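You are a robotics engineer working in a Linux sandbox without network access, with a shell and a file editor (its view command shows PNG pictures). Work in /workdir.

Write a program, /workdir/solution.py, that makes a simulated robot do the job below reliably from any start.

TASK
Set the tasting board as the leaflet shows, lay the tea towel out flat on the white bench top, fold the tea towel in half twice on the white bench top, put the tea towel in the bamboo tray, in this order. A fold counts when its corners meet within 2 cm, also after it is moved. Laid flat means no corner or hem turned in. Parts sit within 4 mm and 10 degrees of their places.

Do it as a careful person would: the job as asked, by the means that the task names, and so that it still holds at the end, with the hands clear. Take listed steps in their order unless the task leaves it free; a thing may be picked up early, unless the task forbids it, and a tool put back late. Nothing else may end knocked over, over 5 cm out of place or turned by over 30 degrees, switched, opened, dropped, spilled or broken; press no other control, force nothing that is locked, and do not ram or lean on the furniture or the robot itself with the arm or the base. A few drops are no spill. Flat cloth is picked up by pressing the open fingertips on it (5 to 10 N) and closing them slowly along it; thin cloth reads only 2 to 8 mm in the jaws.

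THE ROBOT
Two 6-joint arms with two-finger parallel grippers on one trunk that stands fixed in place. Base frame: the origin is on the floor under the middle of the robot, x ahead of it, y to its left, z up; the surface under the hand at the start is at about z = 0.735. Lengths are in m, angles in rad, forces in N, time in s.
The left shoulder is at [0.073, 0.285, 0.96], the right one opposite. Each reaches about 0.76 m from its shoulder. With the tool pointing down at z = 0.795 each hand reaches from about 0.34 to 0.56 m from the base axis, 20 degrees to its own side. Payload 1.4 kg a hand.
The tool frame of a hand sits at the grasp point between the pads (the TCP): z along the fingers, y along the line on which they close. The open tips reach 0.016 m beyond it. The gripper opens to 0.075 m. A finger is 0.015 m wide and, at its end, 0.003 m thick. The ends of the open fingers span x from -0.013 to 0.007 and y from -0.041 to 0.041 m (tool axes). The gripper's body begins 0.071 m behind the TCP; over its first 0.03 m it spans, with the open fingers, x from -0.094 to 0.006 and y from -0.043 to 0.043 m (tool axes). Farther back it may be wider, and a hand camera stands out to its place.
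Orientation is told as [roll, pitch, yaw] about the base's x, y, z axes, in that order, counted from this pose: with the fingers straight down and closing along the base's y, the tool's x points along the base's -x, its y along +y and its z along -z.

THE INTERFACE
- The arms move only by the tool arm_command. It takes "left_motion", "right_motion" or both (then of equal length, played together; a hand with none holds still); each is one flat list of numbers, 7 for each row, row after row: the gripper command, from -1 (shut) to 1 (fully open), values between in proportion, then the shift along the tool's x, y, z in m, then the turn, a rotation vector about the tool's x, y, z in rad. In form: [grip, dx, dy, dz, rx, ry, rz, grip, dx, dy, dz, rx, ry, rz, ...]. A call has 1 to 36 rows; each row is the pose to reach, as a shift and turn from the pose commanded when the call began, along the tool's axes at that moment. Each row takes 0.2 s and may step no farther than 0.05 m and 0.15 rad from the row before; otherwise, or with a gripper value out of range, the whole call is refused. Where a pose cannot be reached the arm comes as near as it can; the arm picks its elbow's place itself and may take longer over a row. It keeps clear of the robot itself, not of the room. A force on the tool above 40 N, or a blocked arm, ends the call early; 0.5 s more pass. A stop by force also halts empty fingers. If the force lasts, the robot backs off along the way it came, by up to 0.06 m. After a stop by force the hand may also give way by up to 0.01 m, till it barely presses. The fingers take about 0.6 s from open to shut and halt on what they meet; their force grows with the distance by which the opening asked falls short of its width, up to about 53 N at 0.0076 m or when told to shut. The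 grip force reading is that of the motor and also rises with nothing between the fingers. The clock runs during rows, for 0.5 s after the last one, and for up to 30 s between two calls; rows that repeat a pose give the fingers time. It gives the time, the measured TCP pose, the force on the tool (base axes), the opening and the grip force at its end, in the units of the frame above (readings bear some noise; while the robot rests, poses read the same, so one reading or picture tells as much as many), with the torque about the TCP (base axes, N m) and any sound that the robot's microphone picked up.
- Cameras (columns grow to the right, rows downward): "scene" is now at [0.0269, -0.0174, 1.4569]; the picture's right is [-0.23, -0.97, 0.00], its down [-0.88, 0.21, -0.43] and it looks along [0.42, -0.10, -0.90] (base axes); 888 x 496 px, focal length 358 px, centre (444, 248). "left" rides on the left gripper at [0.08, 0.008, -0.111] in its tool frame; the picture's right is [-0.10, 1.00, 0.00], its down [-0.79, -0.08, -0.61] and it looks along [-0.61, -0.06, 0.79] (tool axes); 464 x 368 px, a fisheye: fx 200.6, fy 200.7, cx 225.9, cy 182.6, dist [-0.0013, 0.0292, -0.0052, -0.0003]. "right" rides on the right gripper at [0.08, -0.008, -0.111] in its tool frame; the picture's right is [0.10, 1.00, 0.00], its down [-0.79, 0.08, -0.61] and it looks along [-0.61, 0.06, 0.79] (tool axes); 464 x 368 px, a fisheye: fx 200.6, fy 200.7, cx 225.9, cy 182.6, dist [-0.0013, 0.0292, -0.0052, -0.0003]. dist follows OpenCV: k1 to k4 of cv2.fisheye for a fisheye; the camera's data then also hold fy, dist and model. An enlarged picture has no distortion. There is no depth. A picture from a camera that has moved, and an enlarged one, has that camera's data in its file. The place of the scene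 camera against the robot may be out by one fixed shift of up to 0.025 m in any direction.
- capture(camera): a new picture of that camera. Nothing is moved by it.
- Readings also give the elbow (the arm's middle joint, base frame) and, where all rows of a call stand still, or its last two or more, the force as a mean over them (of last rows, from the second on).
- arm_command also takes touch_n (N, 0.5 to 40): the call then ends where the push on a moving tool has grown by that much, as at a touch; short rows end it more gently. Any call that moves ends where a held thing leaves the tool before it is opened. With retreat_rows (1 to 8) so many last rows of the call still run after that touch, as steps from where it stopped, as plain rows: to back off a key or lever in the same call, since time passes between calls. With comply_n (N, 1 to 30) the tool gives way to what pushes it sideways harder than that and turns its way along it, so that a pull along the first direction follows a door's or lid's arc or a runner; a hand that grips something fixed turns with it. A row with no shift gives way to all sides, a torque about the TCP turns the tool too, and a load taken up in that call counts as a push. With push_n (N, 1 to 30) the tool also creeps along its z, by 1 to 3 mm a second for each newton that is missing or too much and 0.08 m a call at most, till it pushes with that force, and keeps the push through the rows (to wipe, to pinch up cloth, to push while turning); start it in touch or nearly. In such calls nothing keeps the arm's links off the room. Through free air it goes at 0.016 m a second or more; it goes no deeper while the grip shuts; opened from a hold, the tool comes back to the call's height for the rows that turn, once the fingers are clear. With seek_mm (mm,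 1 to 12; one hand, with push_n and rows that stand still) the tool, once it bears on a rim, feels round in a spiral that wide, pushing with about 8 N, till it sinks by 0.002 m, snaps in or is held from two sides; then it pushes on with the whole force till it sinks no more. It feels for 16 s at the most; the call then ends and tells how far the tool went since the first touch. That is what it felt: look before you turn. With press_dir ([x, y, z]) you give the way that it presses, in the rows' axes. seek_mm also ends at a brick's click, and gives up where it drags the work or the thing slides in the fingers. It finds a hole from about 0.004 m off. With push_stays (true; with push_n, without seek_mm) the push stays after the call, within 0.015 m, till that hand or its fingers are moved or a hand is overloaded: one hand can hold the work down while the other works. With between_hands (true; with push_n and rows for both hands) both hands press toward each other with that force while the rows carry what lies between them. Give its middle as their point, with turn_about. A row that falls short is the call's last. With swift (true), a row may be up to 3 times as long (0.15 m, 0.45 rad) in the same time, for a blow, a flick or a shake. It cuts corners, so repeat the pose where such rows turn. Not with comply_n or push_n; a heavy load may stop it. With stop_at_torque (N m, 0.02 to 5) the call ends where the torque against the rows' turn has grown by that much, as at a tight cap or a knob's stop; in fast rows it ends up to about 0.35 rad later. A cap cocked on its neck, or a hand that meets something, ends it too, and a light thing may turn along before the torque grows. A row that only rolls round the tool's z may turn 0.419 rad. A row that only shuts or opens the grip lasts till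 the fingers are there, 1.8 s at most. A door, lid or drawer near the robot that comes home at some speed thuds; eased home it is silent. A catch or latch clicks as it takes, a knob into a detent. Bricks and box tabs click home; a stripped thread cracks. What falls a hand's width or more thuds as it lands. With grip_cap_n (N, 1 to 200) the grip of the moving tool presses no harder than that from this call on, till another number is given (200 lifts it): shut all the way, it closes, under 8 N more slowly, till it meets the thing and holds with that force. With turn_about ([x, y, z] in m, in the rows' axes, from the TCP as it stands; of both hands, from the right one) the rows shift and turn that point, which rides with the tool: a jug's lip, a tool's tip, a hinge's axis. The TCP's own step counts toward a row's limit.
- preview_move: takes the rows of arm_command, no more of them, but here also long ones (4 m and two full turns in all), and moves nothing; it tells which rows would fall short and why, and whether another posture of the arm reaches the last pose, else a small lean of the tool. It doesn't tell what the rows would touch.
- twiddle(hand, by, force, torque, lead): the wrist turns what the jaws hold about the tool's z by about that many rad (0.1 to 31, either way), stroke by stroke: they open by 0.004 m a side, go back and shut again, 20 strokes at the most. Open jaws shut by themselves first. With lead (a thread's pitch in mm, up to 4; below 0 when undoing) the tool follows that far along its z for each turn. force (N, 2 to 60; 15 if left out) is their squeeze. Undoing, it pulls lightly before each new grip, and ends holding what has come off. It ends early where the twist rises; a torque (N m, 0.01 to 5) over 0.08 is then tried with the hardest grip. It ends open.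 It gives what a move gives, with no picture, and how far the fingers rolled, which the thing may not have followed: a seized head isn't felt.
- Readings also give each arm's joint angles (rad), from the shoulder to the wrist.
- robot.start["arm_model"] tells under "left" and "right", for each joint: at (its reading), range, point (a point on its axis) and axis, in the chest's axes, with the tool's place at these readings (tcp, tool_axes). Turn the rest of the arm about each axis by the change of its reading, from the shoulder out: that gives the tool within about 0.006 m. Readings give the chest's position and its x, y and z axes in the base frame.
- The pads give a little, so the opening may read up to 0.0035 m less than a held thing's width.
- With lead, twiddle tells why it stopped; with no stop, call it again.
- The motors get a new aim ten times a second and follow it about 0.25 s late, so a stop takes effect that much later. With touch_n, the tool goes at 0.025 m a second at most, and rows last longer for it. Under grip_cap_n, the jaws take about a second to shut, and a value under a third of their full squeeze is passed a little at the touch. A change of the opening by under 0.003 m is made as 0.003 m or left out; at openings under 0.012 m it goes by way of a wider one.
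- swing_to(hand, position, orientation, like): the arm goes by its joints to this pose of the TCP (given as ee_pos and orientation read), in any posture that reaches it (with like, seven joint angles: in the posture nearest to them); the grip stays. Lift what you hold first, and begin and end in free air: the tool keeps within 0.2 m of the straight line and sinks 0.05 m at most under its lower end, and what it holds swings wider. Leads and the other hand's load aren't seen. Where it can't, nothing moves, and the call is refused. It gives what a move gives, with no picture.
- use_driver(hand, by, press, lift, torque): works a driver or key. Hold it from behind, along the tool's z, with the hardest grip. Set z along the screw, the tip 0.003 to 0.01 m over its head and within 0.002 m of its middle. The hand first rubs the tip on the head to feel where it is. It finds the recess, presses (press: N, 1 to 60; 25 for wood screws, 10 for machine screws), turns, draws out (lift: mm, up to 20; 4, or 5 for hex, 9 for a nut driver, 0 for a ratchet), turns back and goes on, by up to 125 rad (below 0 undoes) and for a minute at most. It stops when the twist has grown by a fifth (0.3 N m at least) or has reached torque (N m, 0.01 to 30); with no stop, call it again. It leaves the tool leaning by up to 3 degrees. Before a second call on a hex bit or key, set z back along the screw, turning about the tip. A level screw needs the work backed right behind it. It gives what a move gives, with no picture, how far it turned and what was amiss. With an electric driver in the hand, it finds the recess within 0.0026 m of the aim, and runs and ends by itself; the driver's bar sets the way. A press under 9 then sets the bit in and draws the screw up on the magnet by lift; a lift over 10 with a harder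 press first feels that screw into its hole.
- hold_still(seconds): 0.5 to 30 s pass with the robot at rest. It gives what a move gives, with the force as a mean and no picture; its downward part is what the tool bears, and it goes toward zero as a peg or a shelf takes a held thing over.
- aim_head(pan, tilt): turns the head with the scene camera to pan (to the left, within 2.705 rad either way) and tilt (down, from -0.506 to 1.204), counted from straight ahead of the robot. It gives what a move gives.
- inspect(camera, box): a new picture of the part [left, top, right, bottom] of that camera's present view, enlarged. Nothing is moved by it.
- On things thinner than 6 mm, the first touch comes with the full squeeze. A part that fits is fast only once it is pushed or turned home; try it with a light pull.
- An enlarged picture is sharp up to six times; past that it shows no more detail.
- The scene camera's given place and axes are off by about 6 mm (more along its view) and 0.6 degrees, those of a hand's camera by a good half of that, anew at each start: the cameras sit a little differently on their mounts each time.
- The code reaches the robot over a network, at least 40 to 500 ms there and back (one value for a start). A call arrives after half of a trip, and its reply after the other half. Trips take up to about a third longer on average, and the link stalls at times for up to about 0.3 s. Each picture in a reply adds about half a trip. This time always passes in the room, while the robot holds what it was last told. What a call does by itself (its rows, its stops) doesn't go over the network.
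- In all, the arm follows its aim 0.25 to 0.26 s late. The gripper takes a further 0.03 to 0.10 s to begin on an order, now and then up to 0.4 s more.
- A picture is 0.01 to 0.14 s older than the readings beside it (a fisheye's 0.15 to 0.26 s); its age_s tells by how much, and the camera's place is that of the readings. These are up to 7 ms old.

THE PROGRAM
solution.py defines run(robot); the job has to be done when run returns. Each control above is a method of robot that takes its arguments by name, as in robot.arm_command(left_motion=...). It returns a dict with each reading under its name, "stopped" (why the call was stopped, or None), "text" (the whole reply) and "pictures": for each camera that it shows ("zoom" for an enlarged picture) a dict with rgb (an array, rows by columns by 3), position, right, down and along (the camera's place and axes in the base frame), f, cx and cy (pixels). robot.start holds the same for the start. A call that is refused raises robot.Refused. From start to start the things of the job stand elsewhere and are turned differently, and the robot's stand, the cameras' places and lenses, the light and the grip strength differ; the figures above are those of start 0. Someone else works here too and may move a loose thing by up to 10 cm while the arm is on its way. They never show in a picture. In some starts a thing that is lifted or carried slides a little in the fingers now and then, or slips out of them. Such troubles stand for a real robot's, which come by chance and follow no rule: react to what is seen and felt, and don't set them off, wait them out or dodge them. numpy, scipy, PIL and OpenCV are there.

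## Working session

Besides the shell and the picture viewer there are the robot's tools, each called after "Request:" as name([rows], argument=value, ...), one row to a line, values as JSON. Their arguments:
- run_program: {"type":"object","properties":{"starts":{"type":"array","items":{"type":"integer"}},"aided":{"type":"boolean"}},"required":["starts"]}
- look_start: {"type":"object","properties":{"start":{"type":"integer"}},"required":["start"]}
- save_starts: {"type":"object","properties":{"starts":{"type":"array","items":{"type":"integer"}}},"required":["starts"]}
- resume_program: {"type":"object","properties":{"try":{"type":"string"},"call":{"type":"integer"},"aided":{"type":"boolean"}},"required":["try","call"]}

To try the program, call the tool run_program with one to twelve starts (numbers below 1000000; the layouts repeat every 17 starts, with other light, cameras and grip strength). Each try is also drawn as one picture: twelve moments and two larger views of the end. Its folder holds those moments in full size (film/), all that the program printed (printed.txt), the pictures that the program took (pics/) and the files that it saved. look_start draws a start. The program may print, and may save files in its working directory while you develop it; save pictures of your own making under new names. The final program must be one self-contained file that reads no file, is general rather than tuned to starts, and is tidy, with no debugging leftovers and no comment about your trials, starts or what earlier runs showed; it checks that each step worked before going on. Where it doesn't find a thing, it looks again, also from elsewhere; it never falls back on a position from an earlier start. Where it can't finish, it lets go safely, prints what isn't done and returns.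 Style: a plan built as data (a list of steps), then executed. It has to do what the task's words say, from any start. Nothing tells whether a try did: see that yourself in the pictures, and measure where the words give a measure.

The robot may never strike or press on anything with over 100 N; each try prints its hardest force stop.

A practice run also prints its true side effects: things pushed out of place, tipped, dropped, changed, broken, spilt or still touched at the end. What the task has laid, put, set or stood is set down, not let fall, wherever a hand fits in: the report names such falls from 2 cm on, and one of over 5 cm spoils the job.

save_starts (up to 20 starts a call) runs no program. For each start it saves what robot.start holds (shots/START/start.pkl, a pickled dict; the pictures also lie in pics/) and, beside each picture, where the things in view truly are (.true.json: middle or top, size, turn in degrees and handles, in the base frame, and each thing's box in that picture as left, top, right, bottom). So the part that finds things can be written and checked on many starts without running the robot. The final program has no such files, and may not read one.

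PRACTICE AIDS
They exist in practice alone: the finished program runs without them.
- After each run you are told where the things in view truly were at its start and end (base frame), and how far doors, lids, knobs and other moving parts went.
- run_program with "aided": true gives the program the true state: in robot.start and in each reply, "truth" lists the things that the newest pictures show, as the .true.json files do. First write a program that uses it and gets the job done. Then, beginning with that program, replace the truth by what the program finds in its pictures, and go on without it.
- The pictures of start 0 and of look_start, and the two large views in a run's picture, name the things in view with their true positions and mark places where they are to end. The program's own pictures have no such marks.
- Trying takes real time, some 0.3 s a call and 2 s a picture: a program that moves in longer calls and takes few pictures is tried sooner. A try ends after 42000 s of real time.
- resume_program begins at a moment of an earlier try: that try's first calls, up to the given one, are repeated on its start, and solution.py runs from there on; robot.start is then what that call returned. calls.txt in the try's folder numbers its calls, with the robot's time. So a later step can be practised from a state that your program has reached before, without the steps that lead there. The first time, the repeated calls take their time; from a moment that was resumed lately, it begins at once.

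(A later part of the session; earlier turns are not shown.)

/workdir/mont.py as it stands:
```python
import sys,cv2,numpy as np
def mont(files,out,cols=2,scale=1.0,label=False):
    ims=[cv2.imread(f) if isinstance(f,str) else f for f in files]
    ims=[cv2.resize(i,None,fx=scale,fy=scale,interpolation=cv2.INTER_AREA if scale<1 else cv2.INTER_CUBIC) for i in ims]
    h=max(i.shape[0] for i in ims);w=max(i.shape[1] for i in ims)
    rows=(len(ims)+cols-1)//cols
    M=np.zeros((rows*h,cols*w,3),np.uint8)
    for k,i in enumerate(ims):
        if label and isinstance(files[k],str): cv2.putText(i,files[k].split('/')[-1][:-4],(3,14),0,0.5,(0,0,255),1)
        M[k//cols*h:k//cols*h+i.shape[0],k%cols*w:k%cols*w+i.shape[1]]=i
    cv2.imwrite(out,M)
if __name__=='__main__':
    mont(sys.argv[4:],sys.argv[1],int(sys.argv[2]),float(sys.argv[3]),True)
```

```bash
mkdir -p /workdir/dev; cd /workdir/dev; cat > k0.py <<'EOF'
import math
import numpy as np
import cv2
from scipy import ndimage, optimize
from scipy.spatial.transform import Rotation

UP = np.array([0.0, 0.0, 1.0])
TOOL_DOWN = np.diag([-1.0, 1.0, -1.0])
def unit(v):
    v = np.asarray(v, float)
    return v / np.linalg.norm(v, axis=-1, keepdims=True)
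def rot(v):
    return Rotation.from_rotvec(v).as_matrix()
def rotvec(R):
    return Rotation.from_matrix(R).as_rotvec()
def wrap(a):
    return (a + np.pi) % (2 * np.pi) - np.pi
def tool_axes(yaw, lean=0.0, roll=0.0):
    return Rotation.from_euler("xyz", [roll, -lean, yaw]).as_matrix() @ TOOL_DOWN
def to_angles(R):
    return Rotation.from_matrix(R @ TOOL_DOWN).as_euler("xyz")
def from_angles(a):
    return Rotation.from_euler("xyz", a).as_matrix() @ TOOL_DOWN

SIDE = {"left": 1.0, "right": -1.0}
LOW = np.array([-2.583, -1.536, 0.035, -1.536, 0.035, -2.059])
HIGH = np.array([3.019, 2.059, 3.054, 1.536, 3.107, 2.059])
def ik(hand, p, R):
    s = SIDE[hand]
    w = p - 0.1664 * R[:, 2] - 0.044 * R[:, 0] - np.array([0.06, 0.3 * s, 0.96])
    az = math.atan2(w[1], w[0])
    out = np.array([math.cos(az), math.sin(az), 0.0]); n = np.array([-out[1], out[0], 0.0])
    z = R[:, 2]
    pitch = math.atan2(z @ out, z[2]) % (2*np.pi)
    r = w @ out - 0.074 * math.sin(pitch) - 0.02
    h = w[2] - 0.074 * math.cos(pitch)
    a, b = 0.264, math.hypot(0.06, 0.245)
    d = math.hypot(r, h)
    c = (d * d - a * a - b * b) / (2 * a * b)
    if abs(c) > 1: return None
    e = math.acos(c)
    q1 = math.atan2(r, h) - math.atan2(b * math.sin(e), a + b * math.cos(e))
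    q2 = e + math.atan2(0.06, 0.245)
    q3 = wrap(pitch - q1 - q2)
    q4 = math.acos(np.clip(-s * (z @ n), -1, 1))
    a5 = out * math.cos(pitch) - UP * math.sin(pitch)
    q5 = -s*math.atan2(np.cross(a5, R[:, 0]) @ z, a5 @ R[:, 0])
    return np.array([-s * az, q1, q2, q3, q4, q5])
EOF
python3 -c "
from k0 import *
import pickle
np.set_printoptions(precision=3,suppress=True)
for s in (0,5,8):
  d=pickle.load(open(f'../shots/{s}/start.pkl','rb'))
  for h in ('left','right'):
    print(ik(h,np.array(d[h+'_ee_pos']),from_angles(d[h+'_orientation'])),d[h+'_joint angles'])
for lean in (0,15,30,40):
  for yaw in (0,45,90,110):
    ok=[x for x in np.arange(0.1,0.8,0.005) if (q:=ik('right',np.array([x+0.06,-0.3,0.755]),tool_axes(np.radians(yaw),np.radians(lean)))) is not None and (q>LOW+0.03).all() and (q<HIGH-0.03).all() and q[2]>0.5]
    print(lean,yaw,(round(min(ok),3),round(max(ok),3)) if ok else None)
for z in (0.8,0.9,1.0,1.1,1.2,1.3):
  for lean in (0,30,60,90):
    ok=[x for x in np.arange(0.1,0.8,0.005) if (q:=ik('right',np.array([x+0.06,-0.3,z]),tool_axes(0,np.radians(lean)))) is not None and (q>LOW+0.03).all() and (q<HIGH-0.03).all() and q[2]>0.5]
    print(z,lean,(float(round(min(ok),3)),float(round(max(ok),3))) if ok else None,end=' | ')
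  print()
"
```

```text
[0.868 0.487 1.315 1.328 1.577 0.863] [0.867, 0.487, 0.0, 1.316, 1.326, 1.576, 0.862]
[-0.907  0.063  1.764  1.308  1.574 -0.902] [-0.906, 0.065, 0.0, 1.763, 1.307, 1.574, -0.901]
[0.681 0.12  1.533 1.486 1.563 0.676] [0.681, 0.117, 0.0, 1.536, 1.484, 1.562, 0.675]
[-0.525  0.084  1.724  1.334  1.584 -0.523] [-0.524, 0.086, 0.0, 1.724, 1.333, 1.583, -0.522]
[ 0.049 -0.061  1.754  1.448  1.58   0.047] [0.049, -0.061, 0.0, 1.754, 1.449, 1.58, 0.047]
[-0.151  0.137  1.807  1.208  1.581 -0.145] [-0.15, 0.138, 0.0, 1.806, 1.21, 1.581, -0.145]
0 0 (np.float64(0.1), np.float64(0.485))
0 45 (np.float64(0.1), np.float64(0.495))
0 90 (np.float64(0.1), np.float64(0.525))
0 110 (np.float64(0.115), np.float64(0.54))
15 0 (np.float64(0.125), np.float64(0.55))
15 45 (np.float64(0.12), np.float64(0.54))
15 90 (np.float64(0.105), np.float64(0.53))
15 110 (np.float64(0.1), np.float64(0.52))
30 0 (np.float64(0.195), np.float64(0.61))
30 45 (np.float64(0.16), np.float64(0.585))
30 90 (np.float64(0.11), np.float64(0.525))
30 110 None
40 0 (np.float64(0.235), np.float64(0.65))
40 45 (np.float64(0.175), np.float64(0.615))
40 90 (np.float64(0.195), np.float64(0.515))
40 110 None
0.8 0 (0.1, 0.48) | 0.8 30 (0.165, 0.605) | 0.8 60 (0.3, 0.715) | 0.8 90 (0.57, 0.755) | 
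0.9 0 (0.1, 0.45) | 0.9 30 (0.1, 0.58) | 0.9 60 (0.185, 0.705) | 0.9 90 (0.475, 0.77) | 
1.0 0 (0.11, 0.34) | 1.0 30 (0.1, 0.535) | 1.0 60 (0.125, 0.675) | 1.0 90 (0.3, 0.765) | 
1.1 0 None | 1.1 30 (0.135, 0.455) | 1.1 60 (0.125, 0.62) | 1.1 90 (0.19, 0.735) | 
1.2 0 None | 1.2 30 None | 1.2 60 (0.125, 0.525) | 1.2 90 (0.17, 0.685) | 
1.3 0 None | 1.3 30 None | 1.3 60 (0.255, 0.32) | 1.3 90 (0.17, 0.595) | 
```

```bash
cd /workdir/dev; cat > rig0.py <<'EOF'
from k0 import *
import pickle
np.set_printoptions(precision=4,suppress=True,linewidth=160)
class Rig:
    def __init__(s,robot):
        s.robot=robot; s.r=dict(robot.start); s.grip={h:float(np.clip(s.r[h+'_gripper_width']/0.0375-1,-1,1)) for h in SIDE}
        s.cmd={h:s.pose(h) for h in SIDE}; s.n=0; s.log=[]
    def upd(s,r):
        s.r.update(r); return r
    def pose(s,h): return np.array(s.r[h+'_ee_pos']),from_angles(s.r[h+'_orientation'])
    def swing(s,h,p,R):
        q=ik(h,np.array(p,float),R)
        kw={} if q is None else dict(like=[float(x) for x in np.insert(q,2,0)])
        s.upd(s.robot.swing_to(hand=h,position=[float(x) for x in p],orientation=[float(x) for x in to_angles(R)],**kw)); s.cmd[h]=(np.array(p,float),R)
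    def go(s,targets,step=0.03,turn=0.12,hold=0,grip=None,rows=1,**kw):
        n=rows
        for h,(p,R) in targets.items():
            p0,R0=s.cmd[h]
            n=max(n,int(np.ceil(np.linalg.norm(np.array(p)-p0)/step)),int(np.ceil(np.linalg.norm(rotvec(R0.T@R))/turn)))
        args={}
        for h,(p,R) in targets.items():
            p0,R0=s.cmd[h]; d=R0.T@(np.array(p)-p0); w=rotvec(R0.T@R)
            g0=s.grip[h]; g=g0 if grip is None else (grip[h] if isinstance(grip,dict) else grip)
            args[h+'_motion']=[float(x) for k in range(1,n+hold+1) for x in (g0+(g-g0)*min(1,k/n),*(d*min(1,k/n)),*(w*min(1,k/n)))]
            s.grip[h]=g
        r=s.upd(s.robot.arm_command(**args,**kw))
        for h,(p,R) in targets.items():
            s.cmd[h]=s.pose(h) if r['stopped'] else (np.array(p,float),R)
        return r
    def show(s,h,tag=''):
        p,R=s.pose(h);pc,Rc=s.cmd[h]
        print(tag,h,'t',s.r['clock'],'p',p,'lag mm',np.round((p-pc)*1e3,1),'deg',np.round(np.degrees(rotvec(R@Rc.T)),1),'F',s.r[h+'_contact_force'],'w',s.r[h+'_gripper_width'],s.r[h+'_finger_force'],s.r['stopped'] or '')
    def cap(s,c):
        r=s.robot.capture(camera=c); s.truth=r.get('truth'); return s.keep(r['pictures'][c],c)
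    def zoom(s,c,box):
        r=s.robot.inspect(camera=c,box=[float(x) for x in box]); s.truth=r.get('truth'); return s.keep(r['pictures']['zoom'],c)
    def keep(s,p,c):
        s.log.append(dict(pic=p,cam=c,truth=s.truth,state={k:v for k,v in s.r.items() if k not in('pictures','text','truth','arm_model')})); return p
    def save(s): pickle.dump(s.log,open('log.pkl','wb'))
    def thing(s,name): return [t for t in s.truth if t['name']==name]
def project(pic,P):
    d=np.asarray(P,float)-pic['position']; x,y,z=d@pic['right'],d@pic['down'],d@pic['along']
    if pic.get('model')=='fisheye':
        r=np.hypot(x,y)+1e-12; t=np.arctan2(r,z); k=pic['dist']; td=t*(1+k[0]*t**2+k[1]*t**4+k[2]*t**6+k[3]*t**8)
        return np.stack([pic['cx']+pic['f']*td*x/r,pic['cy']+pic['fy']*td*y/r],-1)
    return np.stack([pic['cx']+pic['f']*x/z,pic['cy']+pic['f']*y/z],-1)
def box(pic,P,m):
    P=np.asarray(P,float); uv=project(pic,P+m*np.array([[1,0,0],[-1,0,0],[0,1,0],[0,-1,0],[0,0,1],[0,0,-1]]))
    h,w=pic['rgb'].shape[:2]
    return [max(0,uv[:,0].min()),max(0,uv[:,1].min()),min(w,uv[:,0].max()),min(h,uv[:,1].max())]
EOF
cd ..; cat > solution.py <<'EOF'
import sys; sys.path.insert(0,'/workdir/dev')
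from rig0 import *
import time
def run(robot):
    g=Rig(robot); h='right'
    g.swing('left',[0.25,0.5,0.98],tool_axes(0))
    g.swing(h,[0.42,-0.41,0.86],tool_axes(0)); g.show(h,'swing')
    for k in range(2):
        g.upd(robot.hold_still(seconds=1)); g.show(h,'hold')
    R=tool_axes(0)
    for ax in range(3):
        for sg in (1,-1):
            for k in range(6):
                p=g.cmd[h][0].copy(); p[ax]+=sg*0.0015
                g.go({h:(p,R)}); g.show(h,f'{ax}{sg:+d}')
    p=g.cap('right'); g.zoom('right',box(p,[0.426,-0.411,0.751],0.12))
    for name,P in (('cup',[0.375,-0.608,0.752]),('pot',[0.303,-0.228,0.759]),('lid',[0.256,-0.652,0.748])):
        P=np.array(P)
        yaw={'cup':-0.8,'pot':0,'lid':-1.3}[name]
        for lean,back,up in ((0,0.0,0.07),(0.55,0.04,0.03)):
            R=tool_axes(yaw,lean); t=P+UP*up-back*np.array([np.cos(yaw),np.sin(yaw),0])
            g.go({h:(np.r_[g.cmd[h][0][:2],0.86],g.cmd[h][1])})
            g.go({h:(np.r_[t[:2],0.86],R)}); g.show(h,name)
            if lean: t[2]=0.80
            g.go({h:(t,R)}); g.show(h,name)
            p=g.cap('right'); g.zoom('right',box(p,P,0.06 if name=='pot' else 0.035))
    g.go({h:(np.r_[g.cmd[h][0][:2],0.9],g.cmd[h][1])})
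    g.save()
EOF
```

```text
(no output)
```

Request:
run_program(starts=[0])

```text
start 0: the program crashed; ended at 55 s after 67 calls; force stops 0; side effects: none; picture: runs/003_start0/film.png
truly, at the start (base frame, m): tasting board middle [0.426, -0.411, 0.743], turned -80.0 degrees; clay teapot middle [0.303, -0.228, 0.759], turned -94.0 degrees; teapot lid middle [0.256, -0.652, 0.748], turned 47.0 degrees; tasting cup middle [0.224, -0.519, 0.752], turned -142.0 degrees; tasting cup middle [0.268, -0.352, 0.752], turned -75.0 degrees; tasting cup middle [0.375, -0.608, 0.752], turned 158.0 degrees; tea towel middle [0.457, -0.099, 0.75], its own corners [[0.465, 0.023, 0.736], [0.414, -0.08, 0.736], [0.498, -0.199, 0.736], [0.527, -0.047, 0.736]], 32% lying open; white bench top top [0.52, -0.11, 0.735], turned -90.0 degrees; bamboo tray top [0.36, 0.225, 0.739], turned -90.0 degrees; bamboo tray middle [0.36, 0.225, 0.746], turned -90.0 degrees
truly, at the end (base frame, m): tasting board middle [0.426, -0.411, 0.743], turned -80.0 degrees; clay teapot middle [0.303, -0.228, 0.759], turned -94.0 degrees; teapot lid middle [0.256, -0.652, 0.748], turned 47.0 degrees; tasting cup middle [0.224, -0.519, 0.752], turned -142.0 degrees; tasting cup middle [0.268, -0.352, 0.752], turned -75.0 degrees; tasting cup middle [0.363, -0.673, 0.752], turned 156.0 degrees; tea towel middle [0.457, -0.099, 0.75], its own corners [[0.465, 0.023, 0.736], [0.414, -0.08, 0.736], [0.498, -0.199, 0.736], [0.527, -0.047, 0.736]], 32% lying open; white bench top top [0.52, -0.11, 0.735], turned -90.0 degrees; bamboo tray top [0.36, 0.225, 0.739], turned -90.0 degrees; bamboo tray middle [0.36, 0.225, 0.746], turned -90.0 degrees; leaflet middle [0.71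, -0.391, 0.868], turned -101.0 degrees
 -0.3] F [3.0, -1.3, -1.1] w 0.075 0.0 
2-1 right t 32.8 p [ 0.4185 -0.4078  0.8605] lag mm [-1.5  2.2 -2.5] deg [ 0.2  0.7 -0.3] F [-2.2, 0.4, 0.5] w 0.075 0.1 
2-1 right t 33.6 p [ 0.4192 -0.408   0.8605] lag mm [-0.8  2.  -1. ] deg [ 0.2  0.4 -0.3] F [1.2, 0.3, 0.8] w 0.075 0.0 
2-1 right t 34.4 p [ 0.4201 -0.4084  0.8602] lag mm [0.1 1.6 0.2] deg [ 0.1  0.2 -0.3] F [2.9, -0.6, -0.1] w 0.075 0.1 
cup right t 37.4 p [ 0.3755 -0.6084  0.8628] lag mm [ 0.5 -0.4  2.8] deg [-0.3 -0.1  0.6] F [-3.8, 3.8, -0.5] w 0.075 0.0 
cup right t 38.4 p [ 0.377  -0.6112  0.8304] lag mm [ 2.  -3.2  8.4] deg [-0.9 -0.7  0.5] F [0.3, -1.3, 1.0] w 0.075 0.1 
cup right t 41.4 p [ 0.3473 -0.5786  0.8565] lag mm [ 0.2  0.7 -3.5] deg [0.8 0.5 0.3] F [2.3, -2.5, -0.4] w 0.075 0.1 
cup right t 42.4 p [ 0.3484 -0.5795  0.8039] lag mm [ 1.3 -0.2  3.9] deg [-0.1 -0.3  0.4] F [0.1, -0.2, 0.8] w 0.075 0.1 
pot right t 46.6 p [ 0.3018 -0.2319  0.8607] lag mm [-1.2 -3.9  0.7] deg [-0.3 -0.3  0.1] F [-4.5, -0.5, -0.3] w 0.075 0.0 
pot right t 47.5 p [ 0.3045 -0.2294  0.8336] lag mm [ 1.5 -1.4  4.6] deg [-0.2 -0.6  0.2] F [-1.1, -0.6, 0.6] w 0.075 0.1 
pot right t 50.4 p [ 0.2641 -0.2275  0.8617] lag mm [1.1 0.5 1.7] deg [0.3 0.3 0.4] F [2.3, -0.5, 1.6] w 0.075 0.0 
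pot right t 51.3 p [ 0.2648 -0.2258  0.8201] lag mm [ 1.8  2.2 20.1] deg [ 0.6 -0.2  0.4] F [0.4, 0.0, 2.0] w 0.075 0.1 
lid right t 53.5 p [ 0.2652 -0.2552  0.8772] lag mm [  9.2 396.8  17.2] deg [-19.6 -25.7  67.4] F [0.5, 0.8, -0.4] w 0.075 0.0 
lid right t 54.5 p [ 0.2852 -0.2551  0.8439] lag mm [ 29.2 396.9  25.9] deg [-19.6 -25.7  67.4] F [-0.8, -0.5, 1.1] w 0.075 0.0 
Traceback (most recent call last):
  File "solution.py", line 26, in run
    p=g.cap('right'); g.zoom('right',box(p,P,0.06 if name=='pot' else 0.035))
                      ~~~~~~^^^^^^^^^^^^^^^^^^^^^^^^^^^^^^^^^^^^^^^^^^^^^^^^^
  File "/workdir/dev/rig0.py", line 36, in zoom
    r=s.robot.inspect(camera=c,box=[float(x) for x in box]); s.truth=r.get('truth'); return s.keep(r['pictures']['zoom'],c)
Refused: -5.554856109812306 is not a number from 0 to 464
```

```bash
cd /workdir; head -40 runs/003_start0/printed.txt | cut -c1-130; ls runs/003_start0/pics | grep png
```

```text
swing right t 3.0 p [ 0.4178 -0.4077  0.8606] lag mm [-2.2  2.3  0.6] deg [0.  0.  0.6] F [-5.0, 2.1, -0.8] w 0.075 0.0 
hold right t 4.6 p [ 0.4184 -0.4076  0.8609] lag mm [-1.6  2.4  0.9] deg [ 0.  -0.1  0.6] F [-3.2, 2.0, 0.1] w 0.075 0.0 
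hold right t 6.2 p [ 0.4184 -0.4077  0.861 ] lag mm [-1.6  2.3  1. ] deg [ 0.  -0.1  0.6] F [-3.4, 1.6, 0.2] w 0.075 0.1 
0+1 right t 6.9 p [ 0.4216 -0.4082  0.8621] lag mm [0.1 1.8 2.1] deg [-0.1 -0.4  0.4] F [-4.8, 1.4, -0.4] w 0.075 0.0 
0+1 right t 7.7 p [ 0.4234 -0.4085  0.8619] lag mm [0.4 1.5 1.9] deg [-0.1 -0.4  0.4] F [-5.6, 1.3, -1.4] w 0.075 0.0 
0+1 right t 8.5 p [ 0.4252 -0.4093  0.8619] lag mm [0.7 0.7 1.9] deg [-0.1 -0.5  0.4] F [-3.1, 1.4, -0.2] w 0.075 0.0 
0+1 right t 9.3 p [ 0.4264 -0.4096  0.8619] lag mm [0.4 0.4 1.9] deg [-0.1 -0.6  0.4] F [-3.7, 0.8, -0.3] w 0.075 0.2 
0+1 right t 10.1 p [ 0.4272 -0.4095  0.8619] lag mm [-0.3  0.5  1.9] deg [-0.1 -0.5  0.3] F [-4.1, 1.3, -0.5] w 0.075 0.1 
0+1 right t 10.9 p [ 0.4287 -0.4085  0.8624] lag mm [-0.3  1.5  2.4] deg [-0.1 -0.5  0.3] F [-6.5, 1.9, -1.0] w 0.075 0.0 
0-1 right t 11.6 p [ 0.4287 -0.4097  0.8625] lag mm [1.2 0.3 2.5] deg [-0.1 -0.6  0.2] F [-2.3, 1.0, 0.0] w 0.075 0.0 
0-1 right t 12.4 p [ 0.4278 -0.4097  0.8622] lag mm [1.8 0.3 2.2] deg [-0.1 -0.5  0.2] F [2.2, -0.6, 0.3] w 0.075 0.0 
0-1 right t 13.2 p [ 0.4261 -0.4094  0.861 ] lag mm [1.6 0.6 1. ] deg [ 0.  -0.2  0.2] F [4.9, -1.6, -0.1] w 0.075 0.0 
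0-1 right t 14.0 p [ 0.4243 -0.4091  0.8598] lag mm [ 1.3  0.9 -0.2] deg [0.1 0.1 0.1] F [5.0, -0.4, -0.6] w 0.075 0.1 
0-1 right t 14.8 p [ 0.4224 -0.4088  0.8577] lag mm [ 0.9  1.2 -2.3] deg [0.2 0.4 0.1] F [2.6, -0.8, 1.1] w 0.075 0.0 
0-1 right t 15.6 p [ 0.4209 -0.4084  0.8565] lag mm [ 0.9  1.6 -3.5] deg [0.2 0.6 0.1] F [4.3, -0.6, -0.7] w 0.075 0.0 
1+1 right t 16.3 p [ 0.4197 -0.4076  0.8556] lag mm [-0.3  0.9 -4.4] deg [0.3 0.8 0.1] F [5.0, -0.3, 0.4] w 0.075 0.0 
1+1 right t 17.1 p [ 0.4197 -0.4072  0.8556] lag mm [-0.3 -0.2 -4.4] deg [0.3 0.8 0.2] F [3.1, -0.6, -0.5] w 0.075 0.1 
1+1 right t 17.9 p [ 0.4192 -0.4058  0.8561] lag mm [-0.8 -0.3 -3.9] deg [0.3 0.8 0.1] F [4.0, -0.4, -0.8] w 0.075 0.0 
1+1 right t 18.7 p [ 0.4193 -0.4055  0.856 ] lag mm [-0.7 -1.5 -4. ] deg [ 0.3  0.7 -0. ] F [2.7, -1.7, 0.3] w 0.075 0.0 
1+1 right t 19.5 p [ 0.4187 -0.4039  0.8561] lag mm [-1.3 -1.4 -3.9] deg [ 0.3  0.8 -0. ] F [4.1, -1.5, -0.4] w 0.075 0.1 
1+1 right t 20.2 p [ 0.4188 -0.4026  0.8559] lag mm [-1.2 -1.6 -4.1] deg [ 0.3  0.8 -0. ] F [3.5, -1.5, -1.0] w 0.075 0.0 
1-1 right t 21.0 p [ 0.4187 -0.4029  0.8559] lag mm [-1.3 -0.4 -4.1] deg [ 0.3  0.8 -0. ] F [4.6, -1.9, 0.4] w 0.075 0.0 
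1-1 right t 21.8 p [ 0.4185 -0.4037  0.8559] lag mm [-1.5  0.3 -4.1] deg [ 0.3  0.8 -0. ] F [1.8, -0.3, -1.1] w 0.075 0.1 
1-1 right t 22.6 p [ 0.4184 -0.4041  0.8559] lag mm [-1.6  1.4 -4.1] deg [ 0.3  0.8 -0.1] F [1.9, -0.2, 0.1] w 0.075 0.1 
1-1 right t 23.4 p [ 0.4182 -0.4048  0.856 ] lag mm [-1.8  2.2 -4. ] deg [ 0.3  0.8 -0.2] F [1.8, -0.3, -0.3] w 0.075 0.1 
1-1 right t 24.2 p [ 0.4182 -0.4055  0.8559] lag mm [-1.8  3.  -4.1] deg [ 0.3  0.8 -0.2] F [1.0, 0.5, -0.8] w 0.075 0.0 
1-1 right t 24.9 p [ 0.4177 -0.4075  0.856 ] lag mm [-2.3  2.5 -4. ] deg [ 0.3  0.8 -0.3] F [0.5, 0.3, -1.2] w 0.075 0.0 
2+1 right t 25.7 p [ 0.4177 -0.4074  0.8562] lag mm [-2.3  2.6 -5.3] deg [ 0.3  0.8 -0.3] F [0.2, 0.5, -0.4] w 0.075 0.1 
2+1 right t 26.5 p [ 0.4171 -0.4071  0.8567] lag mm [-2.9  2.9 -6.3] deg [ 0.3  0.9 -0.3] F [-0.8, 0.0, -1.7] w 0.075 0.0 
2+1 right t 27.3 p [ 0.4167 -0.407   0.8569] lag mm [-3.3  3.  -7.6] deg [ 0.3  1.  -0.3] F [-0.4, 0.3, -1.1] w 0.075 0.1 
2+1 right t 28.1 p [ 0.4167 -0.4069  0.8588] lag mm [-3.3  3.1 -7.2] deg [ 0.3  1.  -0.3] F [1.6, 0.3, -2.2] w 0.075 0.1 
2+1 right t 28.9 p [ 0.4163 -0.4069  0.8593] lag mm [-3.7  3.1 -8.2] deg [ 0.3  1.1 -0.3] F [0.7, 0.2, -1.5] w 0.075 0.0 
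2+1 right t 29.7 p [ 0.4164 -0.4072  0.8611] lag mm [-3.6  2.8 -7.9] deg [ 0.3  1.1 -0.3] F [-0.2, 0.1, -1.4] w 0.075 0.0 
2-1 right t 30.4 p [ 0.4166 -0.4073  0.861 ] lag mm [-3.4  2.7 -6.5] deg [ 0.3  1.1 -0.3] F [0.6, 1.0, -1.5] w 0.075 0.1 
2-1 right t 31.2 p [ 0.4168 -0.4074  0.8609] lag mm [-3.2  2.6 -5.1] deg [ 0.3  1.  -0.3] F [2.0, 0.3, -0.5] w 0.075 0.2 
2-1 right t 32.0 p [ 0.4172 -0.4075  0.861 ] lag mm [-2.8  2.5 -3.5] deg [ 0.3  0.9 -0.3] F [3.0, -1.3, -1.1] w 0.075 0.0 
2-1 right t 32.8 p [ 0.4185 -0.4078  0.8605] lag mm [-1.5  2.2 -2.5] deg [ 0.2  0.7 -0.3] F [-2.2, 0.4, 0.5] w 0.075 0.1 
2-1 right t 33.6 p [ 0.4192 -0.408   0.8605] lag mm [-0.8  2.  -1. ] deg [ 0.2  0.4 -0.3] F [1.2, 0.3, 0.8] w 0.075 0.0 
2-1 right t 34.4 p [ 0.4201 -0.4084  0.8602] lag mm [0.1 1.6 0.2] deg [ 0.1  0.2 -0.3] F [2.9, -0.6, -0.1] w 0.075 0.1 
cup right t 37.4 p [ 0.3755 -0.6084  0.8628] lag mm [ 0.5 -0.4  2.8] deg [-0.3 -0.1  0.6] F [-3.8, 3.8, -0.5] w 0.075 0.0 
000_left.png
000_right.png
000_scene.png
047_right.png
048_zoom.png
052_right.png
053_zoom.png
058_right.png
059_zoom.png
064_right.png
065_zoom.png
069_right.png
070_zoom.png
075_right.png
```

```bash
cd /workdir; P=runs/003_start0/pics; python3 mont.py pics/a.png 4 1 $P/047_right.png $P/048_zoom.png $P/052_right.png $P/053_zoom.png $P/058_right.png $P/059_zoom.png $P/064_right.png $P/065_zoom.png $P/069_right.png $P/070_zoom.png $P/075_right.png; tail -22 runs/003_start0/calls.txt
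```

```text
45 38.4 s arm_command
46 38.4 s capture
47 38.5 s inspect
48 39.6 s arm_command
49 41.4 s arm_command
50 42.4 s arm_command
51 42.4 s capture
52 42.5 s inspect
53 43.6 s arm_command
54 46.6 s arm_command
55 47.5 s arm_command
56 47.6 s capture
57 47.7 s inspect
58 48.8 s arm_command
59 50.4 s arm_command
60 51.3 s arm_command
61 51.4 s capture
62 51.5 s inspect
63 52.5 s arm_command
64 53.5 s arm_command
65 54.5 s arm_command
66 54.6 s capture
```

View /workdir/pics/a.png

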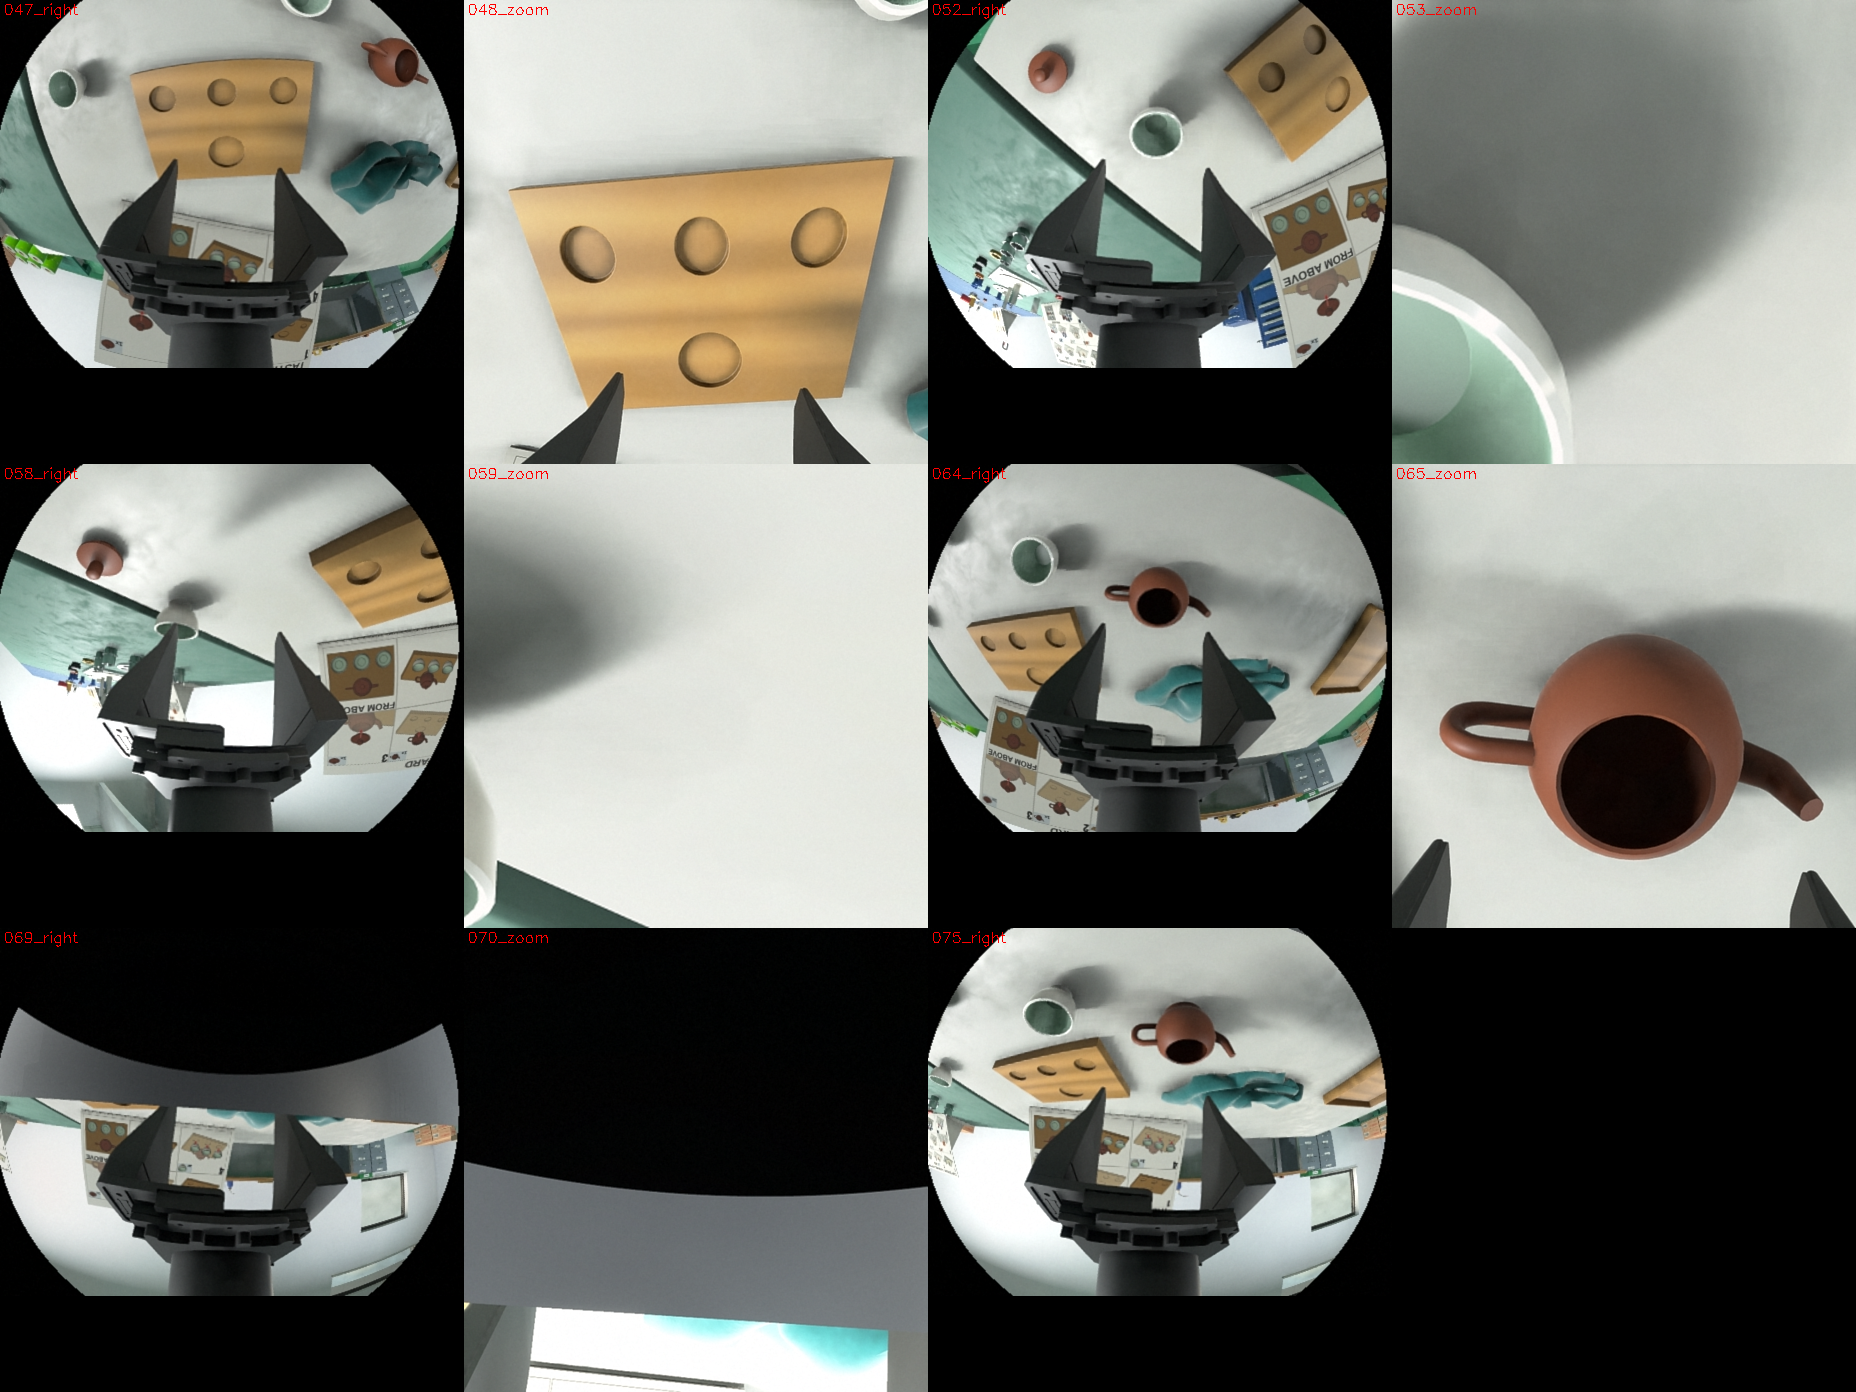

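```bash
cd /workdir; cat > solution.py <<'EOF'
import sys; sys.path.insert(0,'/workdir/dev')
from rig0 import *
import time
def run(robot):
    g=Rig(robot); h='right'
    g.swing('left',[0.42,0.06,0.88],tool_axes(-1.3,0.8))
    g.swing(h,[0.36,-0.35,0.90],tool_axes(0)); g.show(h,'swing')
    def prev(p,R):
        p0,R0=g.cmd[h]; p=np.array(p)
        rows=[1,*(R0.T@(p-p0)),*rotvec(R0.T@R)]
        return rows
    # plate probes
    for y in (-0.05,-0.3,-0.5):
      for lean in (0,0.4):
        for z in (0.76,0.80,0.84,0.88):
            rows=[]; xs=np.arange(0.40,0.08,-0.01)
            for x in xs: rows+=prev([x,y,z],tool_axes(0,lean))
            r=robot.preview_move(right_motion=[float(v) for v in rows]); print(y,lean,z,r['text'][:230])
    for name,k,zg,yaw in (('tasting cup',0,0.762,0),('teapot lid',0,0.760,0),('clay teapot',0,0.760,1.3)):
        g.cap('scene'); T=g.thing(name); T=min(T,key=lambda t:np.hypot(t['centre'][0]-0.34,t['centre'][1]+0.5)); P=np.array(T['centre'])
        R=tool_axes(yaw)
        g.go({h:(np.r_[P[:2],0.83],R)},grip=1); g.show(h,name)
        p=g.cap('right'); T=min(g.thing(name),key=lambda t:np.linalg.norm(np.array(t['centre'])-P)); P=np.array(T['centre'])
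        g.zoom('right',box(p,P,0.06 if 'clay' in name else 0.04))
        g.go({h:(np.r_[P[:2],0.81],R)})
        g.go({h:(np.r_[P[:2],zg-0.004],R)},step=0.01); g.show(h,name)
        g.zoom('right',[150,80,300,230])
        g.go({h:g.cmd[h]},grip=-1,hold=6,grip_cap_n=15); g.show(h,'shut')
        g.zoom('right',[150,80,300,230])
        g.go({h:(np.r_[P[:2],0.88],R)}); g.show(h,'up')
        Q=np.array([0.45,-0.10,0.88])
        g.go({h:(Q,tool_axes(0.3))}); g.show(h,'show')
        p=g.cap('left'); print(min(g.thing(name),key=lambda t:np.linalg.norm(np.array(t['centre'])-Q)))
        g.zoom('left',box(p,Q-0.005*UP,0.06 if 'clay' in name else 0.04))
        g.zoom('right',[150,80,300,230])
        g.go({h:(np.r_[P[:2],0.85],R)})
        g.go({h:(np.r_[P[:2],0.785],R)})
        g.go({h:(np.r_[P[:2],0.74],R)},step=0.005,touch_n=4); g.show(h,'down')
        g.go({h:g.cmd[h]},grip=1,rows=3); g.show(h,'open')
        g.go({h:(np.r_[P[:2],0.86],R)})
    g.save()
EOF
```

```text
(no output)
```

Request:
run_program(starts=[3], aided=true)

```text
start 3: the program ran to its end; ended at 101 s after 83 calls; force stops 0; side effects: none; picture: runs/004_start3/film.png
truly, at the start (base frame, m): tasting board middle [0.556, -0.256, 0.743], turned -97.0 degrees; clay teapot middle [0.399, -0.103, 0.759], turned -90.0 degrees; teapot lid middle [0.383, -0.39, 0.748], turned -79.0 degrees; tasting cup middle [0.397, -0.281, 0.752], turned -70.0 degrees; tasting cup middle [0.313, -0.231, 0.752], turned -104.0 degrees; tasting cup middle [0.338, -0.504, 0.752], turned 117.0 degrees; tea towel middle [0.555, 0.071, 0.749], its own corners [[0.573, 0.199, 0.736], [0.509, 0.095, 0.736], [0.577, -0.025, 0.736], [0.617, 0.094, 0.736]], 35% lying open; white bench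 top top [0.62, 0.04, 0.735], turned -90.0 degrees; bamboo tray top [0.46, 0.375, 0.739], turned -90.0 degrees; bamboo tray middle [0.46, 0.375, 0.746], turned -90.0 degrees; dosing cup middle [0.47, -0.8, 0.754], turned -90.0 degrees; dosing cup middle [0.54, -0.81, 0.754], turned -90.0 degrees; dosing cup middle [0.465, -0.87, 0.754], turned -90.0 degrees; dosing cup middle [0.61, -0.81, 0.754], turned -90.0 degrees
truly, at the end (base frame, m): tasting board middle [0.556, -0.256, 0.743], turned -97.0 degrees; clay teapot middle [0.401, -0.104, 0.759], turned -90.0 degrees; tasting cup middle [0.397, -0.281, 0.752], turned -70.0 degrees; tasting cup middle [0.313, -0.231, 0.752], turned -104.0 degrees; tasting cup middle [0.338, -0.506, 0.752], turned 117.0 degrees; tea towel middle [0.555, 0.071, 0.749], its own corners [[0.573, 0.199, 0.736], [0.509, 0.095, 0.736], [0.577, -0.025, 0.736], [0.617, 0.094, 0.736]], 35% lying open; white bench top top [0.62, 0.04, 0.735], turned -90.0 degrees; bamboo tray top [0.46, 0.375, 0.739], turned -90.0 degrees; bamboo tray middle [0.46, 0.375, 0.746], turned -90.0 degrees; leaflet middle [0.802, -0.309, 0.868], turned -94.0 degrees
as far along as the tool got
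open right t 39.3 p [ 0.3409 -0.5058  0.7624] lag mm [-0.1 -0.1  0. ] deg [-0.1  0.  -0.1] F [0.0, 0.1, -0.9] w 0.0748 0.0 
teapot lid right t 43.3 p [ 0.3861 -0.3922  0.8357] lag mm [ 3.1 -2.2  5.7] deg [-0.3 -0.9  0.3] F [-0.4, -0.6, 1.1] w 0.0748 0.1 
teapot lid right t 47.5 p [ 0.386  -0.3921  0.7611] lag mm [ 3.  -2.1  5.1] deg [-0.3 -0.7  0.3] F [0.5, 1.0, 2.4] w 0.0748 0.2 
shut right t 54.9 p [ 0.385  -0.3913  0.7642] lag mm [ 2.  -1.3  8.2] deg [-0.1 -0.4 -0.1] F [0.6, -0.5, 5.1] w 0.0124 13.1 
up right t 57.2 p [ 0.3801 -0.3901  0.8726] lag mm [-2.9 -0.1 -7.4] deg [ 0.2  1.  -0. ] F [-1.5, 0.8, -1.9] w 0.0124 13.2 
show right t 60.1 p [ 0.4496 -0.0997  0.8828] lag mm [-0.4  0.3  2.8] deg [ 0.2 -0.2  0.1] F [-8.2, -5.0, -1.4] w 0.0124 13.0 
{'name': 'teapot lid', 'centre': [0.446, -0.101, 0.866], 'size': [0.044, 0.044, 0.027], 'yaw': -63.0, 'tilt': 2, 'foot_top_z': [0.852, 0.88]}
down right t 68.4 p [ 0.3865 -0.3903  0.7649] lag mm [0. 0. 0.] deg [0. 0. 0.] F [-0.5, -0.1, 0.1] w 0.0124 13.3 stopped in row 8 (right hand): the force on the tool changed by as much as was asked; the commanded pose now lies on the row's line, as far along as the tool got
open right t 70.5 p [ 0.3865 -0.3901  0.7648] lag mm [ 0.   0.2 -0.1] deg [0. 0. 0.] F [0.0, 0.7, 0.4] w 0.0744 0.0 
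clay teapot right t 75.7 p [ 0.3978 -0.104   0.832 ] lag mm [-1.2 -1.   2. ] deg [ 0.4 -0.3 -0.9] F [-3.9, -3.1, -0.5] w 0.0744 0.0 
clay teapot right t 79.9 p [ 0.4017 -0.1008  0.7622] lag mm [2.7 2.2 6.2] deg [ 0.7 -0.7 -0.3] F [-0.9, -0.6, 1.7] w 0.0744 0.1 
shut right t 83.8 p [ 0.4005 -0.1016  0.7594] lag mm [1.5 1.4 3.4] deg [ 0.5 -0.4 -0.2] F [-0.5, -0.7, 2.2] w 0.0564 15.8 
up right t 86.2 p [ 0.3965 -0.1059  0.8691] lag mm [ -2.5  -2.9 -10.9] deg [-0.7  1.2 -0.2] F [1.3, 0.4, -3.2] w 0.0564 15.7 
show right t 89.0 p [ 0.4497 -0.0979  0.8803] lag mm [-0.3  2.1  0.3] deg [ 0.2 -0.5  0.9] F [2.9, 2.4, 0.5] w 0.0564 15.8 
{'name': 'clay teapot', 'centre': [0.45, -0.098, 0.881], 'size': [0.104, 0.058, 0.048], 'yaw': -146.0, 'tilt': 2, 'foot_top_z': [0.855, 0.907]}
down right t 97.3 p [ 0.4019 -0.1017  0.7595] lag mm [0. 0. 0.] deg [0. 0. 0.] F [0.9, 1.5, -0.4] w 0.0564 15.6 stopped in row 9 (right hand): the force on the tool changed by as much as was asked; the commanded pose now lies on the row's line, as far along as the tool got
open right t 98.9 p [ 0.4008 -0.1019  0.7597] lag mm [-1.1 -0.2  0.2] deg [-0.2  0.3  0.2] F [0.6, -0.9, 0.9] w 0.0752 0.1
```

```bash
cd /workdir; head -34 runs/004_start3/printed.txt | cut -c1-210; P=runs/004_start3/pics; python3 mont.py pics/a.png 5 0.8 $(ls $P/*zoom.png)
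```

```text
swing right t 2.6 p [ 0.3614 -0.3506  0.8983] lag mm [ 1.4 -0.6 -1.7] deg [0.3 0.4 0.2] F [6.1, -0.9, 0.8] w 0.0752 0.1 
-0.05 0 0.76 right hand would fall short: row 13, 14, 15, 16, 17, 18, 19, 20, 21, 22, 23, 24, 25, 26, 27, 28, 29, 30, 31, 32 (row 13: the arm would meet the other arm; short by 0.009 m and 0.0 rad; no clear pos
-0.05 0 0.8 right hand would fall short: row 11, 12, 13, 14, 15, 16, 17, 18, 19, 20, 21, 22, 23, 24, 25, 26, 27, 28, 29, 30, 31, 32 (row 11: the arm would meet the other arm; short by 0.006 m and 0.0 rad; no cl
-0.05 0 0.84 right hand would fall short: row 12, 13, 14, 15, 16, 17, 18, 19, 20, 21, 22, 23, 24, 25, 26, 27, 28, 29, 30, 31, 32 (row 12: the arm would meet the other arm; short by 0.01 m and 0.0 rad; no clear 
-0.05 0 0.88 every row is in reach
-0.05 0.4 0.76 right hand would fall short: row 5, 6, 7, 8, 9, 10, 11, 12, 13, 14, 15, 16, 17, 18, 19, 20, 21, 22, 23, 24, 25, 26, 27, 28, 29, 30, 31, 32 (row 5: the arm would meet the other arm; short by 0.006
-0.05 0.4 0.8 right hand would fall short: row 4, 5, 6, 7, 8, 9, 10, 11, 12, 13, 14, 15, 16, 17, 18, 19, 20, 21, 22, 23, 24, 25, 26, 27, 28, 29, 30, 31, 32 (row 4: the arm would meet the other arm; short by 0.0
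-0.05 0.4 0.84 right hand would fall short: row 24, 25, 26, 27, 28, 29, 30, 31, 32 (row 24: the arm would meet the robot's body; short by 0.009 m and 0.0 rad; no clear posture reaches the last pose from here)
-0.05 0.4 0.88 every row is in reach
-0.3 0 0.76 right hand would fall short: row 21, 22, 23, 24, 25, 26, 27, 28, 29, 30, 31, 32 (row 21: the arm would meet the robot's body; short by 0.006 m and 0.0 rad; no clear posture reaches the last pose fro
-0.3 0 0.8 right hand would fall short: row 20, 21, 22, 23, 24, 25, 26, 27, 28, 29, 30, 31, 32 (row 20: the arm would meet the robot's body; short by 0.007 m and 0.0 rad; no clear posture reaches the last pose 
-0.3 0 0.84 right hand would fall short: row 19, 20, 21, 22, 23, 24, 25, 26, 27, 28, 29, 30, 31, 32 (row 19: the arm would meet the robot's body; short by 0.009 m and 0.0 rad; no clear posture reaches the last 
-0.3 0 0.88 right hand would fall short: row 20, 21, 22, 23, 24, 25, 26, 27, 28, 29, 30, 31, 32 (row 20: the arm would meet the robot's body; short by 0.012 m and 0.0 rad; no clear posture reaches the last pose
-0.3 0.4 0.76 right hand would fall short: row 11, 12, 13, 14, 15, 16, 17, 18, 19, 20, 21, 22, 23, 24, 25, 26, 27, 28, 29, 30, 31, 32 (row 11: the arm would meet the robot's body; short by 0.006 m and 0.0 rad; 
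-0.3 0.4 0.8 right hand would fall short: row 17, 18, 19, 20, 21, 22, 23, 24, 25, 26, 27, 28, 29, 30, 31, 32 (row 17: the arm would meet the robot's body; short by 0.005 m and 0.0 rad; no clear posture reaches 
-0.3 0.4 0.84 right hand would fall short: row 16, 17, 18, 19, 20, 21, 22, 23, 24, 25, 26, 27, 28, 29, 30, 31, 32 (row 16: the arm would meet the robot's body; short by 0.005 m and 0.0 rad; no clear posture rea
-0.3 0.4 0.88 right hand would fall short: row 15, 16, 17, 18, 19, 20, 21, 22, 23, 24, 25, 26, 27, 28, 29, 30, 31, 32 (row 15: the arm would meet the robot's body; short by 0.011 m and 0.0 rad; no clear posture
-0.5 0 0.76 every row is in reach
-0.5 0 0.8 every row is in reach
-0.5 0 0.84 every row is in reach
-0.5 0 0.88 every row is in reach
-0.5 0.4 0.76 every row is in reach
-0.5 0.4 0.8 every row is in reach
-0.5 0.4 0.84 every row is in reach
-0.5 0.4 0.88 every row is in reach
tasting cup right t 13.4 p [ 0.3346 -0.501   0.833 ] lag mm [-3.4  3.   3. ] deg [ 0.2  0.4 -0.3] F [-3.9, 2.1, 0.4] w 0.0752 0.0 
tasting cup right t 17.6 p [ 0.3406 -0.5056  0.7638] lag mm [ 2.6 -1.6  5.8] deg [-0.3 -0.4 -0.4] F [-0.3, 0.3, 1.4] w 0.0752 0.0 
shut right t 22.2 p [ 0.3403 -0.5051  0.7623] lag mm [ 2.3 -1.1  4.3] deg [-0.4 -0.5 -0.1] F [1.2, 0.7, 2.0] w 0.048 13.6 
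up right t 24.6 p [ 0.3354 -0.5021  0.8716] lag mm [-2.6  1.9 -8.4] deg [ 0.6  1.  -0.1] F [0.1, 0.8, -2.4] w 0.048 14.0 
show right t 28.2 p [ 0.4491 -0.1009  0.8816] lag mm [-0.9 -0.9  1.6] deg [ 0.3 -0.2  0.4] F [-9.4, -4.8, -2.2] w 0.048 14.0 
{'name': 'tasting cup', 'centre': [0.444, -0.103, 0.872], 'size': [0.05, 0.05, 0.035], 'yaw': 135.0, 'tilt': 2, 'foot_top_z': [0.853, 0.89]}
down right t 37.6 p [ 0.341  -0.5057  0.7624] lag mm [0. 0. 0.] deg [0. 0. 0.] F [0.9, 0.1, -0.3] w 0.048 13.9 stopped in row 8 (right hand): the force on the tool changed by as much as was asked; the commanded
open right t 39.3 p [ 0.3409 -0.5058  0.7624] lag mm [-0.1 -0.1  0. ] deg [-0.1  0.  -0.1] F [0.0, 0.1, -0.9] w 0.0748 0.0 
teapot lid right t 43.3 p [ 0.3861 -0.3922  0.8357] lag mm [ 3.1 -2.2  5.7] deg [-0.3 -0.9  0.3] F [-0.4, -0.6, 1.1] w 0.0748 0.1 
```

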